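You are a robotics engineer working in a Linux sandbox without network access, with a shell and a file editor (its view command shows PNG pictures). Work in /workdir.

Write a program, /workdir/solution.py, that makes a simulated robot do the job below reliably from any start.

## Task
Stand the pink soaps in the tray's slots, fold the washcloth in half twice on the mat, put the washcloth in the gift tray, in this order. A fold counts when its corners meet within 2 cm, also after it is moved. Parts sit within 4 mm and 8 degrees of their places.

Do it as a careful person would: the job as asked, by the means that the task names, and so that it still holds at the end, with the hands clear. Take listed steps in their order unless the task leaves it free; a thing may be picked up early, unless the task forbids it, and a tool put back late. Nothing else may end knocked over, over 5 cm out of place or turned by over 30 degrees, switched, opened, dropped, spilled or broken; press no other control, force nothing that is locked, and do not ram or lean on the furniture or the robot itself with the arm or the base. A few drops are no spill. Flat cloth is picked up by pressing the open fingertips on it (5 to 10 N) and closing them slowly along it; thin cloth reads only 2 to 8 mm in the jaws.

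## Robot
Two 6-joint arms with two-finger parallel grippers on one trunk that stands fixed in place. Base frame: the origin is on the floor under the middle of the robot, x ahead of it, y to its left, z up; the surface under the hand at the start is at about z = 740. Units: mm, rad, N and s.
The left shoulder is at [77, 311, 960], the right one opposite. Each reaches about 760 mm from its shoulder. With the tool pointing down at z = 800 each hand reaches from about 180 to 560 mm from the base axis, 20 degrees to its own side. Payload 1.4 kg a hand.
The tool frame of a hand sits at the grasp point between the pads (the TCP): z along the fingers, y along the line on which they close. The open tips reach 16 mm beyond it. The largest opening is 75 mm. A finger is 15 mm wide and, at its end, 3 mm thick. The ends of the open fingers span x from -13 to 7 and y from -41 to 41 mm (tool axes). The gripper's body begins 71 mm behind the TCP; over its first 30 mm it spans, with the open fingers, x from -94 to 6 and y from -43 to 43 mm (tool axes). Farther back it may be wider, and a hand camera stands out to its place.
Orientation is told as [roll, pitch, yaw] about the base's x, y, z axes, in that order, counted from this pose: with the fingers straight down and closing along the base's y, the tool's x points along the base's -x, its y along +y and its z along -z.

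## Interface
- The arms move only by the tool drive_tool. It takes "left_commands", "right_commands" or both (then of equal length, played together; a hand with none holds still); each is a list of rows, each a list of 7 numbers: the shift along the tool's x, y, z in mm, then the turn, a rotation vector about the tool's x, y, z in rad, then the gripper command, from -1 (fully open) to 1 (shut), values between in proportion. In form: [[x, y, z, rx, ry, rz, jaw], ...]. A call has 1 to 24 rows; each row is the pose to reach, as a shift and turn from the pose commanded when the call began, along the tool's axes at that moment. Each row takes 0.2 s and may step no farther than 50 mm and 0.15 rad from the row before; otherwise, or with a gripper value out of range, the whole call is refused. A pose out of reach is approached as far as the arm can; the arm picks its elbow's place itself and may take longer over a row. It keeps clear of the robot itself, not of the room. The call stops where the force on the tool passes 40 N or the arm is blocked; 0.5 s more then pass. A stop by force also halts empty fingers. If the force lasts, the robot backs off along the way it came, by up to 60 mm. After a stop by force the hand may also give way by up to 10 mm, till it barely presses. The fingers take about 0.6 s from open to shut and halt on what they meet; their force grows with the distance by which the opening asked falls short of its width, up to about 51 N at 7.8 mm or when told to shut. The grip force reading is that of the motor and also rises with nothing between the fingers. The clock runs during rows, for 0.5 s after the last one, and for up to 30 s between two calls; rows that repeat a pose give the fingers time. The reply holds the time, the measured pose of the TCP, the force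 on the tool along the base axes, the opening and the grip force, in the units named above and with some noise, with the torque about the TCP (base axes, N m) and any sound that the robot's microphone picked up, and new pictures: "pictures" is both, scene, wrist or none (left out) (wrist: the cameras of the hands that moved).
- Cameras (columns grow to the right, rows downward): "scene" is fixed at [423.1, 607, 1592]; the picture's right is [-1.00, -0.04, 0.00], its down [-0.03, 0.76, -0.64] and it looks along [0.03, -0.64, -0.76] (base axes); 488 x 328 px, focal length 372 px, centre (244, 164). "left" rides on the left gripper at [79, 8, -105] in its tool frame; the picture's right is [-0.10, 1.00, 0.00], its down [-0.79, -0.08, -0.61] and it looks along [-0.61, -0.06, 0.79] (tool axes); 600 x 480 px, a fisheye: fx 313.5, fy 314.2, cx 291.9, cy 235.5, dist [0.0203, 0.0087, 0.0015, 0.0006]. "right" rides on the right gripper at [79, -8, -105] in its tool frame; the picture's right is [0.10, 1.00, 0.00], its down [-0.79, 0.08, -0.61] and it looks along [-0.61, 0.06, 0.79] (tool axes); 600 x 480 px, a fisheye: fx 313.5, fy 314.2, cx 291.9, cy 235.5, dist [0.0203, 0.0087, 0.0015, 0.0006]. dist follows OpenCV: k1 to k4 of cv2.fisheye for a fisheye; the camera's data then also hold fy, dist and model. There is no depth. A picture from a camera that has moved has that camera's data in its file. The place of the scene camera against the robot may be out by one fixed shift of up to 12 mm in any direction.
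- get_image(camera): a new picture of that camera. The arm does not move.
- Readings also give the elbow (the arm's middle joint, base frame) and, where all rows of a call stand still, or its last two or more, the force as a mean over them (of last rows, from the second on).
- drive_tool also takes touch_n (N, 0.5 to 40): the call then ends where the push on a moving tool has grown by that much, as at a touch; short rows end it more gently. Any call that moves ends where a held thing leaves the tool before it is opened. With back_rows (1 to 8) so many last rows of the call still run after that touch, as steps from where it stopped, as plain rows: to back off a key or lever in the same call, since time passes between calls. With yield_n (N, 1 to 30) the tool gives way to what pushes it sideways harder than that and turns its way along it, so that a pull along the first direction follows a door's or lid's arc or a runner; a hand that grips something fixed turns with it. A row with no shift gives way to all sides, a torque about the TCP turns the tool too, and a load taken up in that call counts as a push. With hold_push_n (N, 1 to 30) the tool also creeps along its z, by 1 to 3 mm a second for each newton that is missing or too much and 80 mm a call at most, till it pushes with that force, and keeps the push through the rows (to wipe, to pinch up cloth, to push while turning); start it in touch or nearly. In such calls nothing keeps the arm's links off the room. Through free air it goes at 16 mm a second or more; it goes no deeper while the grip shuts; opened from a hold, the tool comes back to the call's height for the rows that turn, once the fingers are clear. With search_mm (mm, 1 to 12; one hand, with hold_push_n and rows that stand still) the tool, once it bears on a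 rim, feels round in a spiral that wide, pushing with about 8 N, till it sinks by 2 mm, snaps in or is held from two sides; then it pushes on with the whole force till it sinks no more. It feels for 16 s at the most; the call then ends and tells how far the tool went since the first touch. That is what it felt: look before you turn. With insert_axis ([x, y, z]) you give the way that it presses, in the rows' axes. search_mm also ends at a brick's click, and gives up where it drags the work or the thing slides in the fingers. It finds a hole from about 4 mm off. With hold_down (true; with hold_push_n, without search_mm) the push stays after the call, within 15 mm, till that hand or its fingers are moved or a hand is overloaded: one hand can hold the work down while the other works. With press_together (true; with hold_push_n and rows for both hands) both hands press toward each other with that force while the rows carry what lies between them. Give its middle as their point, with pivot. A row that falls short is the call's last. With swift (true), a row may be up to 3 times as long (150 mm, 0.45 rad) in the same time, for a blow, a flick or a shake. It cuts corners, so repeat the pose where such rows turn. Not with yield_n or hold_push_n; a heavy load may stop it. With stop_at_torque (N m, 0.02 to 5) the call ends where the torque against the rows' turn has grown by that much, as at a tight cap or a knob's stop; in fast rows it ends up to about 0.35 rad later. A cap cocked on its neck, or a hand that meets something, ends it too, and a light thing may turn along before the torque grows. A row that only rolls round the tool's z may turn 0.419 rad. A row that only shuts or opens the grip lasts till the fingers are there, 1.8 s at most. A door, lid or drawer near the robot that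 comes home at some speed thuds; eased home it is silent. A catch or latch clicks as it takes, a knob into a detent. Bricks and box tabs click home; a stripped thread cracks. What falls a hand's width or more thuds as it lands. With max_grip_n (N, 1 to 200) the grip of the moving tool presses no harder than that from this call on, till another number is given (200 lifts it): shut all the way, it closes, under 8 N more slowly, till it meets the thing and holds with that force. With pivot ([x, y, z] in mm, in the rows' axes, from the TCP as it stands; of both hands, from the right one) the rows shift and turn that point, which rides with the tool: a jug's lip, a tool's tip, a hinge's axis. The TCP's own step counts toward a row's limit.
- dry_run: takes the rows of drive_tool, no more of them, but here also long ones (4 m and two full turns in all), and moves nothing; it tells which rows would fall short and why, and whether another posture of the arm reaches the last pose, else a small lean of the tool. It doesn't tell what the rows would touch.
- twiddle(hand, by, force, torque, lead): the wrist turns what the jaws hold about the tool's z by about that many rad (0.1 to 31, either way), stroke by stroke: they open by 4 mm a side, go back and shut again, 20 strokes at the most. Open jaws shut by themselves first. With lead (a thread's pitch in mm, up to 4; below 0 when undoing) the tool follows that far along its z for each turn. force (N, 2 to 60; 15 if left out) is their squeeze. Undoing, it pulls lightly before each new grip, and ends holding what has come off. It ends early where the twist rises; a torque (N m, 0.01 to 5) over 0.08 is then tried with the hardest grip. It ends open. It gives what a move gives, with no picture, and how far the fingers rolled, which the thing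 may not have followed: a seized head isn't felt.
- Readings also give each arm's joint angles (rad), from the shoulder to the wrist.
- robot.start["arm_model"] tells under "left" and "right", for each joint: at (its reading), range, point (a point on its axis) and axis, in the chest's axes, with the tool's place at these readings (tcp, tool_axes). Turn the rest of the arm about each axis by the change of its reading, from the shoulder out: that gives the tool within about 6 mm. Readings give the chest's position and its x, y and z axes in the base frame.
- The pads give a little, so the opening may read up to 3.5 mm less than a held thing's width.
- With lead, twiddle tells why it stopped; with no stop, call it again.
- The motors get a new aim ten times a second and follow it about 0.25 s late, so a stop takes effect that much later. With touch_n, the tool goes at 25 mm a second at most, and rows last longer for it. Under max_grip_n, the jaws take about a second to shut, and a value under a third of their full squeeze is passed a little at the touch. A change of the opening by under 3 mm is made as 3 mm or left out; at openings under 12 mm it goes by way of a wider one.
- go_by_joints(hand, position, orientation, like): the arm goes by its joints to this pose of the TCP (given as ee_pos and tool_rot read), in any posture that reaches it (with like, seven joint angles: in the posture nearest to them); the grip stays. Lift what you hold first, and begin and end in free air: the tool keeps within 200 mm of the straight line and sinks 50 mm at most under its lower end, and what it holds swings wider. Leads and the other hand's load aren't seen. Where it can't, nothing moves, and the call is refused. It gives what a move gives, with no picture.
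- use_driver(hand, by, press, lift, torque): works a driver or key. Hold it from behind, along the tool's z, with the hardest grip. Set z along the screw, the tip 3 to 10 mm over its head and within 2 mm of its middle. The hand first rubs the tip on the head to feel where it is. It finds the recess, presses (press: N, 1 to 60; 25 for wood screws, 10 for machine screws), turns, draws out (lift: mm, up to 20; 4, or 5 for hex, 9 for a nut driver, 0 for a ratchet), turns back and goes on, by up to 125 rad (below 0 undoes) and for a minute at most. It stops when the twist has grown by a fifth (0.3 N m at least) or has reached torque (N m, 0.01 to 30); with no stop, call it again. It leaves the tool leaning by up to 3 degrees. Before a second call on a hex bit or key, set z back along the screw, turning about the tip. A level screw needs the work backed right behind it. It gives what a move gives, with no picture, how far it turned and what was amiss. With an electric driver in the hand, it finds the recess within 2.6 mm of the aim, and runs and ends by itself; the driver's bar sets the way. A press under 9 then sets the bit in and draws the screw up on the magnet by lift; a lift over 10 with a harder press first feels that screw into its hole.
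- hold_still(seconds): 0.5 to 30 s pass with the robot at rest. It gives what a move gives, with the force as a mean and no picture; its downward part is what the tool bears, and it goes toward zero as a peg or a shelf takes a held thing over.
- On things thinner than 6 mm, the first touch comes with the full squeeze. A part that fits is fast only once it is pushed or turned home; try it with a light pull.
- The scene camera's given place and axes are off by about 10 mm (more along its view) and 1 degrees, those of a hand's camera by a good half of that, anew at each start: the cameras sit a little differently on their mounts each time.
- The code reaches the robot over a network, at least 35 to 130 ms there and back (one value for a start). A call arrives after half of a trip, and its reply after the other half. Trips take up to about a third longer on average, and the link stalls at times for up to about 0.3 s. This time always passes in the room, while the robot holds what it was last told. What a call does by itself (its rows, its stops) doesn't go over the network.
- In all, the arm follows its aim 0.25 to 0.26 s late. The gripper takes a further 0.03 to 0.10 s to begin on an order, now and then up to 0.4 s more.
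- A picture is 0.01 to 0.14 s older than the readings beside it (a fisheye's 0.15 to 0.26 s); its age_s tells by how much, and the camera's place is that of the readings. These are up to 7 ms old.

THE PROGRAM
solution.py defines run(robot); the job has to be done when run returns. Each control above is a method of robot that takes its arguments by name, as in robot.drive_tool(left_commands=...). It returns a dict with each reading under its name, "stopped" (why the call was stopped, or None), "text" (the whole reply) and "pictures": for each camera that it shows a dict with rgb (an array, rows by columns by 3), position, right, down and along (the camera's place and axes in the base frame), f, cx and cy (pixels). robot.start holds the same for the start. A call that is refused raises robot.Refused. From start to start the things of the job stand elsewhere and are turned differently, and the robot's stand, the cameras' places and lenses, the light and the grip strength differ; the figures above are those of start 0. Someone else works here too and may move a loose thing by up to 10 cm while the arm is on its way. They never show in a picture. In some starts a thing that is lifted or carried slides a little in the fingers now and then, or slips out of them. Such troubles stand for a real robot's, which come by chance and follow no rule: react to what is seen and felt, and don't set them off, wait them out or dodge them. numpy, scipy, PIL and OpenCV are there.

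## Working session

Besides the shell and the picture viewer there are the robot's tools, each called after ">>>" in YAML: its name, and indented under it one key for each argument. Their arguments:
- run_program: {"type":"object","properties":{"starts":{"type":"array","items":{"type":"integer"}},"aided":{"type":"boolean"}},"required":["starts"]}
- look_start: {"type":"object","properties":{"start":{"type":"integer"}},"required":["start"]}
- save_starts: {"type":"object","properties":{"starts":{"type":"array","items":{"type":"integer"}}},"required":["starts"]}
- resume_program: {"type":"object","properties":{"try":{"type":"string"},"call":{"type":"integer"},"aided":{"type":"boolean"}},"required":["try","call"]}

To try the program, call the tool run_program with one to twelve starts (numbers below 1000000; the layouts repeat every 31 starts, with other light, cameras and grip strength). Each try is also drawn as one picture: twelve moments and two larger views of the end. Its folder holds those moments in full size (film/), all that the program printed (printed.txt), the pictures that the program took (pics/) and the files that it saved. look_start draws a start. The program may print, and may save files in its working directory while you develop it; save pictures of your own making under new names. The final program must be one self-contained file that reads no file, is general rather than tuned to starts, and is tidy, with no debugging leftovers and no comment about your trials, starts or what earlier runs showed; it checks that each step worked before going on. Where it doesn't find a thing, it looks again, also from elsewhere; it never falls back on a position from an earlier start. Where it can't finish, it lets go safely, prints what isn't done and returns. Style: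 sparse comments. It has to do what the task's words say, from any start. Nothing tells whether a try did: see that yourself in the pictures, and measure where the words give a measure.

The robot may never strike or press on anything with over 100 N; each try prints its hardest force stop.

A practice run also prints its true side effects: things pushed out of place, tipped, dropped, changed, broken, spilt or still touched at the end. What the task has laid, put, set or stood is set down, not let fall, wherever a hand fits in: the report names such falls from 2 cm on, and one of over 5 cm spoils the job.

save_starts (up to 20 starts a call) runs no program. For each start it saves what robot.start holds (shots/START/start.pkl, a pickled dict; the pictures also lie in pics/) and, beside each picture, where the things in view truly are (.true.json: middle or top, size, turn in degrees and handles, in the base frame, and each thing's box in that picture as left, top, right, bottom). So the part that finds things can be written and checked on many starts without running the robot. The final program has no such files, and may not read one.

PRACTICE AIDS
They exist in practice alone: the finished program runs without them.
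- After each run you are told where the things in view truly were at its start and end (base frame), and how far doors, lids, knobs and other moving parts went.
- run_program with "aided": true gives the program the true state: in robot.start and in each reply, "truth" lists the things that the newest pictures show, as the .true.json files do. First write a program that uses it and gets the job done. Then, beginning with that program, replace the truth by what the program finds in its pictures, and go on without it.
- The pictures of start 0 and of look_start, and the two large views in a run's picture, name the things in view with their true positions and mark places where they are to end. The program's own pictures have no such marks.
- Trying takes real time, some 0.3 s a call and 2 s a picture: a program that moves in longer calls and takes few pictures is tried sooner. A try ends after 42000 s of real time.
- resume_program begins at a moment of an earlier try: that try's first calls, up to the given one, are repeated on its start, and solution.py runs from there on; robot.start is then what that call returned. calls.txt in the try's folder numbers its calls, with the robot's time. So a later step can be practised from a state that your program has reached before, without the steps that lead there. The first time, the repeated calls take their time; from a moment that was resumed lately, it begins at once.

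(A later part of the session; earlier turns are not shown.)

```bash
cd /workdir && ls && wc -l src/*.py dev/hooks.py
```

```text
ck
dev
exp
old
out
pics
runs
shots
solution.py
src
start0
  205 src/a_geometry.py
  457 src/b_vision.py
  482 src/c_robot.py
  303 src/d_soaps.py
   98 src/e_cloth_sight.py
  158 src/f_cloth_plan.py
  179 src/g_cloth.py
  104 dev/hooks.py
 1986 total
```

```bash
cd /workdir && cat src/a_geometry.py src/c_robot.py
```

```text
"""Stand the soaps in the tray, spread the washcloth, fold it twice and lay it in the tray.

Lengths are in mm and angles in rad; a pose is a pair (position, rotation matrix) in the base frame.
"""
import copy
import functools
import itertools

import cv2
import numpy as np
from scipy import ndimage

TABLE_Z = 740.0
MAT_Z = 742.0
MAT_HALF = 170.0
# The bench in the mat's frame: its front edge, and the walls behind it and on its right.
BENCH_FRONT, BENCH_BACK, BENCH_RIGHT = -190.0, 510.0, -470.0
TRAY_HALF = np.array([130.0, 104.0])
TRAY_HEIGHT = 30.0
TRAY_FLOOR = 5.0
SLOT_X = 94.0
SLOT_YS = (-75.0, -25.0, 25.0, 75.0)
SLOT_HALF = np.array([28.0, 13.0])
BED_X = -34.0
BED_HALF = np.array([90.0, 98.0])
SOAP_HALF = np.array([27.0, 12.0, 27.0])
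SOAP_ROUNDING = 2.0
FINGER_REACH = 16.0
FULL_OPENING = 75.0

UP = np.array([0.0, 0.0, 1.0])
TOOL_DOWN = np.diag([-1.0, 1.0, -1.0])


class Trouble(Exception):
    """A step could not be done."""


class Surprise(Trouble):
    """Things are not as they were thought to be."""


# ---------------------------------------------------------------- geometry

def rot(vector):
    return cv2.Rodrigues(np.asarray(vector, float))[0]


def rotvec(R):
    return cv2.Rodrigues(np.ascontiguousarray(R, float))[0].ravel()


def rot_about(axis, angle):
    R = np.zeros(np.shape(angle) + (3, 3))
    i, j = (axis + 1) % 3, (axis + 2) % 3
    R[..., axis, axis] = 1
    R[..., i, i] = R[..., j, j] = np.cos(angle)
    R[..., i, j], R[..., j, i] = -np.sin(angle), np.sin(angle)
    return R


def rot_x(angle):
    return rot_about(0, angle)


def rot_y(angle):
    return rot_about(1, angle)


def rot_z(angle):
    return rot_about(2, angle)


def turned(R, v):
    return (R @ np.asarray(v, float)[..., None])[..., 0]


def norm(v):
    return np.linalg.norm(v, axis=-1)


def unit(v):
    v = np.asarray(v, float)
    return v / np.maximum(norm(v), 1e-9)[..., None]


def wrap(a, period=2 * np.pi):
    return (a + period / 2) % period - period / 2


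def heading(v):
    return np.arctan2(v[..., 1], v[..., 0])


def at_height(p, z):
    return np.array([p[0], p[1], z], float)


def hand_turn(yaw, lean=0.0):
    """Fingers down, turned by yaw, their tips swung by lean away from the camera's side."""
    return rot_z(yaw) @ rot_y(-lean) @ TOOL_DOWN


def compose(a, b):
    return a[0] + turned(a[1], b[0]), a[1] @ b[1]


def inverse(a):
    back = np.swapaxes(a[1], -1, -2)
    return -turned(back, a[0]), back


def shifted(pose, by):
    return pose[0] + by, pose[1]


def blend(a, b, t):
    return a[0] + t * (b[0] - a[0]), rot(t * rotvec(b[1] @ a[1].T)) @ a[1]


def to_world(pose, points):
    return np.asarray(points, float) @ pose[1].T + pose[0]


def to_local(pose, points):
    return (np.asarray(points, float) - pose[0]) @ pose[1]


def carried(poses, points):
    """The points at each of many poses."""
    return points @ np.swapaxes(poses[1], -1, -2) + poses[0][..., None, :]


class Box:
    def __init__(self, pose, half):
        self.pose, self.half = pose, np.asarray(half, float)

    def gap(self, points):
        beyond = np.abs(to_local(self.pose, points)) - self.half
        return norm(np.maximum(beyond, 0)) + np.minimum(beyond.max(-1), 0)

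    def corners(self):
        return to_world(self.pose, np.array(list(itertools.product((-1, 1), repeat=3))) * self.half)


def twist(axis, through, about):
    return np.r_[np.cross(axis, about - through), axis]


def frame_twists(pose, about):
    """How a point and its axes move with shifts and turns along the axes of pose."""
    return [np.r_[a, 0, 0, 0] for a in pose[1].T] + [twist(a, pose[0], about) for a in pose[1].T]


# ---------------------------------------------------------------- arm kinematics

SIDE = {"left": 1, "right": -1}
JOINT_LOW = np.array([-2.583, -1.535, 0.40, -1.535, 0.035, -2.059])
JOINT_HIGH = np.array([3.019, 2.059, 3.054, 1.535, 3.106, 2.059])
UPPER_ARM, FOREARM, WRIST_LINK = 264.0, np.array([245.0, 0.0, 60.0]), 74.0
WRIST_TO_TCP = np.array([44.0, 0.0, 166.3])
FLANGE = np.array([[0.0, 0.0, 1.0], [0.0, 1.0, 0.0], [-1.0, 0.0, 0.0]])


def arm_base(side):
    return np.array([60.0, 300.0 * side, 960.0])


def chain(side, q):
    """The tool's pose, a point on each joint's axis, and the axes; for one set of joint angles or many."""
    q = np.moveaxis(q, -1, 0)
    R = rot_z(-side * q[0])
    axes = [-side * R[..., 2]] + [R[..., 1]] * 3
    points = [arm_base(side) + reach * R[..., 0] for reach in (0, 20)]
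    for angle, link in zip((q[1], q[2] - np.pi / 2, q[3]), (UPPER_ARM * UP, FOREARM, [WRIST_LINK, 0, 0])):
        R = R @ rot_y(angle)
        points.append(points[-1] + R @ link)
    axes.append(side * R[..., 2])
    R = R @ rot_z(side * (q[4] - np.pi / 2))
    axes.append(-side * R[..., 0])
    R = R @ rot_x(-side * q[5]) @ FLANGE
    return (points[-1] + R @ WRIST_TO_TCP, R), np.stack(points + points[-1:], -2), np.stack(axes, -2)


def solve_joints(side, pose):
    """Elbow-up joint angles for one pose or many, regardless of their limits; NaN beyond the arm's length."""
    wrist = pose[0] - pose[1] @ WRIST_TO_TCP - arm_base(side)
    azimuth = heading(wrist)
    M = rot_z(-azimuth) @ pose[1] @ FLANGE.T
    pitch = np.arctan2(-M[..., 2, 0], M[..., 0, 0])
    r = norm(wrist[..., :2]) - 20 - WRIST_LINK * np.cos(pitch)
    z = wrist[..., 2] + WRIST_LINK * np.sin(pitch)
    fore = norm(FOREARM)
    cosine = (r * r + z * z - UPPER_ARM ** 2 - fore ** 2) / (2 * UPPER_ARM * fore)
    bend = np.arccos(np.where(np.abs(cosine) <= 1, cosine, np.nan))
    q2 = np.arctan2(r, z) - np.arctan2(fore * np.sin(bend), UPPER_ARM + fore * np.cos(bend))
    q3 = bend + np.arctan2(FOREARM[2], FOREARM[0])
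    return np.stack([-side * azimuth, q2, q3, pitch - q2 - q3 + np.pi / 2,
                     np.pi / 2 + side * np.arcsin(np.clip(M[..., 1, 0], -1, 1)),
                     -side * np.arctan2(-M[..., 1, 2], M[..., 1, 1])], -1)


def joint_margin(q):
    return np.nan_to_num(np.minimum(q - JOINT_LOW, JOINT_HIGH - q).min(-1), nan=-1.0)

# ---------------------------------------------------------------- the arms

JOINT_LAG = np.array([3.7, 12.0, 5.5, 4.0, 4.5, 5.5]) * 1e-3
JOINT_STIFFNESS = np.array([80, 80, 80, 15, 10, 10]) * 1e3
OPEN_TIPS = np.array([[5.7, -39.0, 13.5], [5.7, 39.0, 13.5]])
FINGERTIP = np.array([0.0, 0.0, FINGER_REACH])
# An arm's errors: shift and turn of its base, joint offsets, shift and turn of its camera, play of its first joint.
ERROR_SIGMAS = np.r_[12, 6, 4, [0.012] * 3, 0.01, 0.02, 0.02, 0.05, 0.015, 0.04, [6] * 3, [0.009] * 3, 0.003]
# A finger's section at its tip and at its root: z, its ends in x, its thickness.
FINGER_SECTIONS = np.array([[FINGER_REACH, -8, 7, 3], [-68, -70, 7, 16]])
HAND_BALLS = np.array([[x, y, -82, 16] for x in (-82, -44, -6) for y in (-38, 0, 38)]
                      + [[-44, 0, -118, 36], [-44, 0, -160, 36]]
                      + [[x, 0, -122, 10] for x in (15, 35, 55)] + [[88, 0, -118, 22]], float)
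MOUNTING_PLATE = Box((np.array([45.0, 0.0, 863.0]), np.eye(3)), [115, 385, 32])
LINE_OF_SIGHT = unit([-0.33, 0.0, 0.94])


def pose_of(vector):
    return vector[:3], rot(vector[3:6])


def finger_points(opening, count=8):
    """Points along the edges of the two fingers."""
    z, back, front, thick = np.linspace(*FINGER_SECTIONS, count).T
    return np.array([np.c_[np.concatenate([back, front] * 2), sign * (opening / 2 + np.r_[0 * z, 0 * z, thick, thick]), np.tile(z, 4)]
                     for sign in (-1, 1)])


def jaw_command(width):
    return float(np.clip(1 - 2 * width / FULL_OPENING, -1, 1))


class Arm:
    """One arm. Joint angles are as the motors read them, poses are where the hand truly is.

    The joints are soft, so the command (aim) leads the wanted angles (goal) by what friction holds
    back (way), by a learnt correction (trim) and by what it takes to press on something (push).
    """

    def __init__(self, name, start):
        self.name, self.side = name, SIDE[name]
        self.errors = np.zeros(len(ERROR_SIGMAS))
        self.way = np.zeros(6)
        self.white = self.hidden = self.tips = None
        self.load = np.zeros((0, 3))
        self.mounts = []
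        self.read(start)
        self.restart()
        self.jaw = self.width

    def read(self, reply):
        q = np.delete(reply[self.name + "_joint angles"], 2)
        roll, pitch, yaw = reply[self.name + "_tool_rot"]
        (p, R), points, axes = chain(self.side, q)
        miss = np.r_[reply[self.name + "_ee_pos"] - p, rotvec(rot_z(yaw) @ rot_y(pitch) @ rot_x(roll) @ TOOL_DOWN @ R.T)]
        weight = np.repeat([1 / 0.1, 1 / 0.0015], 3)
        J = np.vstack([np.cross(axes, p - points).T, axes.T]) * weight[:, None]
        self.q = q + np.linalg.solve(J.T @ J + np.eye(6) / 0.0008 ** 2, J.T @ (miss * weight))
        self.width = reply[self.name + "_width"]
        self.force = np.array(reply.get(self.name + "_mean force", reply[self.name + "_force"]), float)

    def restart(self):
        """After a stop the robot's command is where the hand has got to."""
        self.goal, self.aim = self.q, chain(self.side, self.q)[0]
        self.trim, self.push, self.checks = np.zeros(6), np.zeros(3), 0

    def check_aim(self):
        """In free air the readings tell where the command must be."""
        told = chain(self.side, self.q + JOINT_LAG * self.way)[0]
        self.checks = self.checks + 1 if norm(told[0] - self.aim[0]) < 20 else 0
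        self.aim = blend(self.aim, told, max(1 / (self.checks + 1), 0.15))

    def base_error(self):
        shift, turn = pose_of(self.errors)
        return arm_base(self.side) + shift - turn @ arm_base(self.side), turn

    def offsets(self, way):
        return self.errors[6:12] + np.r_[self.errors[18] * way, np.zeros(5)]

    def pose_at(self, q, way=0.0):
        return compose(self.base_error(), chain(self.side, q + self.offsets(way))[0])

    @property
    def pose(self):
        return self.pose_at(self.q, self.way[0])

    @property
    def target(self):
        return self.pose_at(self.goal, self.way[0])

    @property
    def tip(self):
        return to_world(self.pose, FINGERTIP)

    def joints(self, pose, way=0.0):
        return solve_joints(self.side, compose(inverse(self.base_error()), pose)) - self.offsets(way)

    def margin(self, pose):
        return joint_margin(self.joints(pose))

    def body(self, q, opening=None, load=None):
        """Balls that cover the arm, the hand, its camera and its load: centres and radii."""
        tool, joints, axes = chain(self.side, q + self.offsets(0))
        ends = np.moveaxis(joints, -2, 0)
        links = [a + t * (b - a) for a, b, n in zip(ends[1:], ends[2:], (3, 6, 2)) for t in np.linspace(0, 1, n + 1)[1:]]
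        links.append(ends[4] + 52 * self.side * axes[..., 4, :])
        fingers = finger_points(self.width if opening is None else opening).reshape(-1, 3)
        hand = np.vstack([HAND_BALLS[:, :3], fingers, self.load if load is None else load])
        centres = np.concatenate([np.stack(links, -2), carried(tool, hand)], -2)
        radii = np.r_[[45] * 3, [38] * 9, HAND_BALLS[:, 3], np.zeros(len(hand) - len(HAND_BALLS))]
        return to_world(self.base_error(), centres), radii

    def mount(self):
        shifts, turns = zip(*self.mounts)
        return np.mean(shifts, axis=0), rot(np.mean([rotvec(R @ turns[0].T) for R in turns], axis=0)) @ turns[0]

    def eye(self):
        """The camera's pose in the tool's frame."""
        return compose(self.mount(), pose_of(self.errors[12:18]))

    def camera_pose(self, given, q, way):
        on_tool = compose(inverse(chain(self.side, q)[0]), given)
        return compose(self.pose_at(q, way), compose(on_tool, pose_of(self.errors[12:18])))

    def error_twists(self, camera, q, way, about):
        """How a point that rides with the camera moves with each of the arm's errors."""
        _, points, axes = chain(self.side, q + self.offsets(way))
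        joints = [twist(a, p, about) for a, p in zip(axes, points)]
        base = frame_twists((arm_base(self.side), np.eye(3)), about)
        return np.array(base + joints + frame_twists(camera, about) + [way * joints[0]]).T

    def row(self, origin, q, jaw, push):
        """The drive_tool row that leads from origin to these joint angles."""
        self.way = np.clip(self.way + (q - self.goal) / 0.0015, -1, 1)
        self.goal, self.jaw, self.push = q, jaw, push
        tool, points, axes = chain(self.side, q)
        torque = np.cross(axes, to_world(tool, FINGERTIP) - points) @ push
        self.aim = chain(self.side, q + JOINT_LAG * self.way + self.trim + torque / JOINT_STIFFNESS)[0]
        p, R = compose(inverse(origin), self.aim)
        return [*p, *rotvec(R), jaw_command(jaw)]


def pace(paths, step):
    """Resample joint paths of equal length into rows of at most step mm that ease in and out."""
    effort = 1e-6
    for arm, path in paths.items():
        p, R = chain(arm.side, path)[0]
        turn = np.maximum(np.linalg.norm(np.diff(R, axis=0), axis=(1, 2)) / np.sqrt(2), np.abs(np.diff(path, axis=0)).max(1))
        effort = np.maximum(effort, np.maximum(norm(np.diff(p, axis=0)) / step, turn / min(0.11, 0.006 * step)))
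    done = np.r_[0, np.cumsum(effort)]
    speeds = np.ones(int(np.ceil(done[-1] + (1.0 if done[-1] > 0.5 else 0))))
    speeds[[0, -1]] = 0.5
    marks = np.cumsum(speeds) / speeds.sum() * done[-1]
    return {arm: np.array([np.interp(marks, done, joint) for joint in path.T]).T for arm, path in paths.items()}


class Rig:
    """The robot's two arms and three cameras, and what they have to keep clear of."""

    def __init__(self, robot):
        self.robot = robot
        self.left, self.right = self.arms = [Arm(name, robot.start) for name in SIDE]
        self.mat, self.looks = None, 0
        self.scene_pose = given_pose(self.picture("scene"))
        self.scene_white = None
        for arm in self.arms:
            arm.mounts.append(compose(inverse(chain(arm.side, arm.q)[0]), given_pose(self.picture(arm.name))))

    def other(self, arm):
        return self.left if arm is self.right else self.right

    def room(self, body, things=(), floor=MAT_Z):
        """How far a body keeps from the walls, the robot's plate, a level floor and some things."""
        centres, radii = body
        gaps = [centres[..., 2] - floor] + [thing.gap(centres) for thing in (MOUNTING_PLATE, *things)]
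        if self.mat is not None:
            local = to_local(self.mat, centres)
            gaps += [local[..., 1] - BENCH_RIGHT, BENCH_BACK - local[..., 0]]
        return (np.min(gaps, axis=0) - radii).min(-1)

    def gap(self, joints):
        """The room between the two arms at these joint angles; an arm that isn't named stays where it is."""
        (a, first), (b, second) = (arm.body(joints.get(arm, arm.q)) for arm in self.arms)
        some = (first > 0) | (np.arange(len(first)) % 8 == 3), (second > 0) | (np.arange(len(second)) % 8 == 3)
        apart = norm(a[..., some[0], None, :] - b[..., None, some[1], :])
< truncated lines 391-419 >
...ushes=None, **options):
        return self.play({arm: [arm.goal] * rows for arm in arms}, jaws, pushes, **options)

    def path_through(self, arm, poses):
        """Joint angles along straight lines from the hand's target through some poses."""
        stops = [arm.target] + list(poses)
        dense = [blend(a, b, t) for a, b in zip(stops, stops[1:]) for t in np.linspace(0, 1, 9)[1:]]
        path, way = [arm.goal], arm.way[0]
        for pose in dense:
            way = np.clip(way + (arm.joints(pose, way)[0] - path[-1][0]) / 0.006, -1, 1)
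            path.append(arm.joints(pose, way))
        if not joint_margin(np.array(path)).min() > -0.08:
            raise Trouble("a place is out of the %s arm's reach" % arm.name)

    def follow(self, routes, step=25.0, jaws=None, pushes=None, **options):
        """Move the hands in straight lines through lists of poses of equal length."""
        return self.play(pace({arm: self.path_through(arm, poses) for arm, poses in routes.items()}, step), jaws, pushes, **options)

    def settle(self, goals, tolerance=1.5, tries=3):
        """Come down onto poses, again and again from the same side, till the readings agree with them sideways."""
        for attempt in range(tries):
            paths = {}
            for arm, pose in goals.items():
                if attempt == 0 or self.miss(arm, pose) > tolerance:
                    q = arm.joints(pose, 1.0)
                    lift = arm.joints(shifted(pose, 14 * UP), 1.0) - q
                    back = np.where(np.nan_to_num(lift) > 0, 1, -1) * np.maximum(np.abs(np.nan_to_num(lift)), 0.014) * [0, 1, 1, 1, 1, 1] - [0.008, 0, 0, 0, 0, 0]
                    if attempt:
                        arm.trim = np.clip(arm.trim + (q - arm.q) * (1.0 if attempt == 1 else 0.6), -0.04, 0.04)
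                    start = pace({arm: np.array([arm.goal, q + back])}, 25.0)[arm]
                    paths[arm] = list(start) + [q + back * t for t in (1.0, 0.6, 0.25, 0.0)]
            if not paths:
                break
            count = max(map(len, paths.values()))
            self.play({arm: path[:1] * (count - len(path)) + path for arm, path in paths.items()})
            note('   settle', *[(np.r_[arm.pose[0] - pose[0], np.degrees(rotvec(arm.pose[1] @ pose[1].T))]) for arm, pose in goals.items()])  #dev

    def miss(self, arm, pose):
        return max(norm((arm.pose[0] - pose[0])[:2]), 60 * norm(rotvec(arm.pose[1] @ pose[1].T)))

    def swing(self, goals, jaws=None, floor=800.0):
        """Travel by the joints, bending the way till it clears the walls, the other arm and all that is lower than floor."""
        t = np.linspace(0, 1, 25)[:, None]
        paths = {arm: arm.goal + t * (q - arm.goal) for arm, q in goals.items()}
        bends = np.random.default_rng(0).normal(size=(400, 6)) * np.linspace(0, 0.55, 400)[:, None]
        for arm, straight in paths.items():
            best = -np.inf
            for bend in bends:
                path = straight + np.sin(np.pi * t) * bend
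                if joint_margin(path).min() >= min(0.0, joint_margin(straight).min()):
                    rooms = np.array([self.room(arm.body(path), floor=floor), self.gap({**paths, arm: path})])
                    wanted = np.minimum(np.minimum(rooms[:, :1] + 120 * t.T, rooms[:, -1:] + 120 * (1 - t.T)), 35)
                    if (rooms - wanted).min() > best:
                        best, chosen = (rooms - wanted).min(), path
                    if best > -3:
                        break
            if best < -3: note('  swing shortfall', arm.name, best)  #dev
            if best < -25:
                raise Trouble("the %s arm has no free way" % arm.name)
            paths[arm] = chosen
            arm.trim = np.zeros(6)
        if not self.play(pace(paths, 36.0), jaws, {arm: np.zeros(3) for arm in goals}):
            return False
        for arm in goals:
            arm.check_aim()
        return True

    def rest_joints(self, arm):
        yaw = 0.45 if arm is self.left else -0.1
        return solve_joints(arm.side, (arm_base(arm.side) + rot_z(yaw) @ [215, 0, 50], hand_turn(yaw, 0.15)))

    def park(self, *arms):
        goals = {arm: self.rest_joints(arm) for arm in arms if np.abs(arm.q - self.rest_joints(arm)).max() > 0.1}
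        if goals:
            self.swing(goals)

    def picture(self, camera):
        return self.call("get_image", camera=camera)["pictures"][camera]

    def view(self, arm):
        picture = self.picture(arm.name)
        pose = arm.camera_pose(given_pose(picture), arm.q, arm.way[0])
        view = View(picture, pose, arm.white, self.hidden_by_fingers(arm, picture))
        view.source = (picture, pose, arm.white, self.hidden_by_fingers(arm, picture))  #dev
        return view

    def look(self, arm, target, distance, count, radius=0.0):
        """Views from above of all within a radius of a point, at about that distance and from places well apart."""
        random = np.random.default_rng(self.looks)
        self.looks += 1
        yaw, lean, roll, reach, x, y = random.uniform([-np.pi, -0.4, -0.4, 0.8, -0.6, -0.6], [np.pi, 1.2, 0.4, 1.25, 0.6, 0.6], (6000, 6)).T
        R = hand_turn(yaw, lean) @ rot_x(roll)
        eye = target + radius * np.c_[x, y, 0 * x] - R @ LINE_OF_SIGHT * distance * reach[:, None]
        q = arm.joints((eye - R @ arm.eye()[0], R))
        fine = joint_margin(q) > 0.1
        fine[fine] = (self.room(arm.body(q[fine], FULL_OPENING), floor=800) > 30) & (self.gap({arm: q[fine]}) > 40)
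        ring = np.arange(12) * np.pi / 6
        rays = target + radius * np.c_[np.cos(ring), np.sin(ring), 0 * ring] - eye[fine, None]
        across, aside, ahead = np.moveaxis(unit(rays) @ R[fine], -1, 0)
        in_sight = (across < 0.03) & (np.abs(aside) < 0.62) & ((across > -0.5) | ((np.abs(aside) > 0.3) & (across > -0.62)))
        worth = in_sight * -unit(rays)[..., 2] * np.minimum(distance / norm(rays), 1) ** 0.5
        q, eye, seen, views = q[fine], eye[fine], np.zeros(len(ring)), []
        for _ in range(count if fine.any() else 0):
            apart = np.min([norm(eye - view.pose[0]) / distance for view in views] + [np.full(len(q), 0.6)], axis=0)
            need = 0.35 ** seen
            best = np.argmax(3 * worth @ need / need.sum() + (1 if radius else 2) * apart - 0.12 * norm(q - arm.q))
            self.swing({arm: q[best]}, {} if len(arm.load) else {arm: FULL_OPENING})
            seen += in_sight[best]
            views.append(self.view(arm))
        return views

    def hidden_by_fingers(self, arm, picture):
        if arm.hidden is None:
            return None
        hidden = arm.hidden.astype(np.uint8)
        lens = View(picture, arm.eye(), arm.white)
        hidden[:int(lens.project([0, 0, -68])[1]) - 25] = 0
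        for points in filter(len, [*finger_points(max(arm.width, 0)), arm.load]):
            cv2.fillConvexPoly(hidden, cv2.convexHull(np.int32(lens.project(points))), 1)
        return cv2.dilate(hidden, disc(3)) > 0

    def scene_view(self):
        picture = self.picture("scene")
        view = View(picture, self.scene_pose, self.scene_white, self.hidden_by_arms(View(picture, self.scene_pose, 0)))
        view.source = (picture, self.scene_pose, self.scene_white, view.open < 0.5)  #dev
        return view

    def hidden_by_arms(self, view):
        hidden = np.zeros(view.grey.shape, np.uint8)
        for arm in self.arms:
            for centre, radius in zip(*arm.body(arm.q)):
                depth = to_local(view.pose, centre)[2]
                if depth > 100:
                    cv2.circle(hidden, tuple(map(int, view.project(centre))), int((radius + 14) * view.focal[0] / depth), 1, -1)
        return hidden > 0


# ---------------------------------------------------------------- calibration

class Survey:
    """Finds the arms' and cameras' errors, and the mat, from how the mat looks at various poses of the hands."""

    def __init__(self, rig):
        self.rig = rig
        self.sights = []
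        self.mat = self.first_mat = None

    def run(self):
        rig = self.rig
        rig.stay(rig.arms, 2, {arm: FULL_OPENING for arm in rig.arms})
        rig.park(*rig.arms)
        rig.mat = self.mat = self.first_mat = self.locate_mat()
        for arm in rig.arms:
            self.tour(arm)
            rig.park(arm)
        self.align_scene()
        rig.mat = self.mat

    def locate_mat(self):
        rig = self.rig
        fit = find_mat(rig.scene_view())
        for arm, yaw in itertools.product(rig.arms, (0.6, 0.0)):
            if fit is None:
                turn = -arm.side * yaw
                rig.swing({arm: solve_joints(arm.side, (arm_base(arm.side) + rot_z(turn) @ [300, 0, 70], hand_turn(turn, 0.15)))})
                fit = find_mat(rig.view(arm))
                rig.park(arm)
        if fit is None:
            raise Trouble("the mat was not found")
        return at_height(fit.pose[0], MAT_Z), rot_z(heading(fit.pose[1][:, 0]))

    def outlooks(self, arm, count):
        """Joint angles, as unlike as possible, at which the camera has the mat in sight; in the order of a short tour."""
        random = np.random.default_rng(0)
        options = []
        for _ in range(2500):
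            yaw, lean, roll, height = random.uniform([-2, -0.35, -0.45, 885], [2, 0.75, 0.45, 1010])
            R = hand_turn(yaw - 0.6 * arm.side, lean) @ rot_x(roll)
            aim = R @ LINE_OF_SIGHT
            eye = self.mat[0] + [*random.uniform(-50, 50, 2), 0] - aim * (height + (R @ arm.eye()[0])[2] - MAT_Z) / -aim[2]
            pose = eye - R @ arm.eye()[0], R
            q = arm.joints(pose)
            if joint_margin(q) > 0.12 and aim[2] < -0.6 and eye[2] > 900 and pose[0][0] > 240 and abs(q[5]) < 1.5 and q[0] > -0.3:
                if self.rig.room(arm.body(q), floor=800) > 45 and self.rig.gap({arm: q}) > 50:
                    options.append(q)
        if len(options) < count:
            raise Trouble("the %s hand can't get a view of the mat" % arm.name)
        options = np.array(options)
        chosen = [options[norm(options - np.median(options, axis=0)).argmin()]]
        while len(chosen) < count:
            chosen.append(options[norm((options[:, None] - chosen) * [1.5, 1, 1, 1, 1.5, 0.6]).min(1).argmax()])
        order, left = [chosen[0]], chosen[1:]
        while left:
            order.append(left.pop(int(np.argmin([np.abs(q - order[-1]).max() for q in left]))))
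        return order

    def tour(self, arm):
        rig, shots = self.rig, []
        for q in self.outlooks(arm, 9):
            rig.swing({arm: q}, floor=830)
            picture = rig.picture(arm.name)
            shots.append((picture, arm.q, arm.way[0]))
            arm.mounts.append(compose(inverse(chain(arm.side, arm.q)[0]), given_pose(picture)))
        keep('tour_' + arm.name, shots)  #dev
        self.digest(arm, shots)

    def digest(self, arm, shots):
        views = [View(picture, given_pose(picture)) for picture, _, _ in shots]
        arm.white = np.median([view.white for view in views], axis=0)
        arm.tips, gripper = fingertips([view.grey / view.level for view in views])
        arm.hidden = cv2.dilate(gripper.astype(np.uint8), disc(2)) > 0
        arm.lens = views[0]
        for reaches in (None, (12, 8, 5, 3, 3)):
            self.sights = [sight for sight in self.sights if sight[0] is not arm]
            for picture, q, way in shots:
                view = View(picture, arm.camera_pose(given_pose(picture), q, way), arm.white, arm.hidden)
                fit = find_mat(view) if reaches is None else Fit([view], mat_model, self.mat, [8, 8, 8, 0.03, 0.03, 0.03], reaches)
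                if fit is not None and fit.support >= 70 and norm(fit.pose[0] - self.mat[0]) < 90:
                    self.sights.append((arm, given_pose(picture), q, way, compose(inverse(view.pose), fit.pose), fit.information))
                if reaches is None and sum(sight[0] is arm for sight in self.sights) >= 4:
                    break
            if sum(sight[0] is arm for sight in self.sights) < 4:
                raise Trouble("the %s hand's camera doesn't show the mat" % arm.name)
            self.solve()
        note(arm.name, 'errors', arm.errors[:3], np.degrees(arm.errors[3:12]), arm.errors[12:15], np.degrees(arm.errors[15:]), 'misfits', np.array(self.misfits), 'mat', self.mat[0], np.degrees(heading(self.mat[1][:, 0])))  #dev

    def solve(self):
        arms, size = self.rig.arms, len(ERROR_SIGMAS)
        prior = np.r_[ERROR_SIGMAS, ERROR_SIGMAS, 30, 30, 0.05] ** -2
        for iteration in range(10):
            drift = np.r_[arms[0].errors, arms[1].errors, (self.mat[0] - self.first_mat[0])[:2], rotvec(self.mat[1] @ self.first_mat[1].T)[2]]
            H, b = np.diag(prior), prior * drift
            self.misfits = []  #dev
            for arm, given, q, way, relative, information in self.sights:
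                camera = arm.camera_pose(given, q, way)
                centre, R = compose(camera, relative)
                miss = np.r_[centre - self.mat[0], rotvec(R @ self.mat[1].T)]
                miss[5] = wrap(miss[5], np.pi / 2)
                shake = np.array(frame_twists(camera, centre)).T * np.repeat([0.35, 0.0008], 3)
                W = np.linalg.inv(shake @ shake.T + 0.4 ** 2 * np.linalg.inv(information + np.diag(np.repeat([1e-4, 1.0], 3))))
                self.misfits.append(np.sqrt(miss @ W @ miss))  #dev
                W = W / (1 + miss @ W @ miss / (16 + 1e4 * 0.2 ** iteration))
                J = np.zeros((6, len(prior)))
                J[:, arms.index(arm) * size + np.arange(size)] = arm.error_twists(camera, q, way, centre)
                J[[0, 1, 5], [-3, -2, -1]] = -1
                H, b = H + J.T @ W @ J, b + J.T @ W @ miss
            for index, arm in enumerate(arms):
                if arm.tips is not None:
                    miss = self.tip_miss(arm, np.zeros(6))
                    J = np.zeros((4, len(prior)))
                    J[:, index * size + np.arange(12, 18)] = np.array([self.tip_miss(arm, 1e-4 * e) - miss for e in np.eye(6)]).T / 1e-4
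                    weight = 0.3 / (1 + miss @ miss / (25 + 1e4 * 0.2 ** iteration))
                    H, b = H + weight * J.T @ J, b + weight * J.T @ miss
            step = -np.linalg.solve(H, b)
            for index, arm in enumerate(arms):
                arm.errors = arm.errors + step[index * size:(index + 1) * size]
            self.mat = self.mat[0] + [*step[-3:-1], 0], rot_z(step[-1]) @ self.mat[1]

    def tip_miss(self, arm, change):
        arm.lens.pose = compose(arm.mount(), pose_of(arm.errors[12:18] + change))
        return (arm.lens.project(OPEN_TIPS) - arm.tips).ravel()

    def align_scene(self):
        view = self.rig.scene_view()
        fit = find_mat(view)
        self.rig.scene_white = view.white
        if fit is not None and norm(fit.pose[0] - self.mat[0]) < 90:
            self.rig.scene_pose = compose(self.mat, compose(inverse(fit.pose), view.pose))
```

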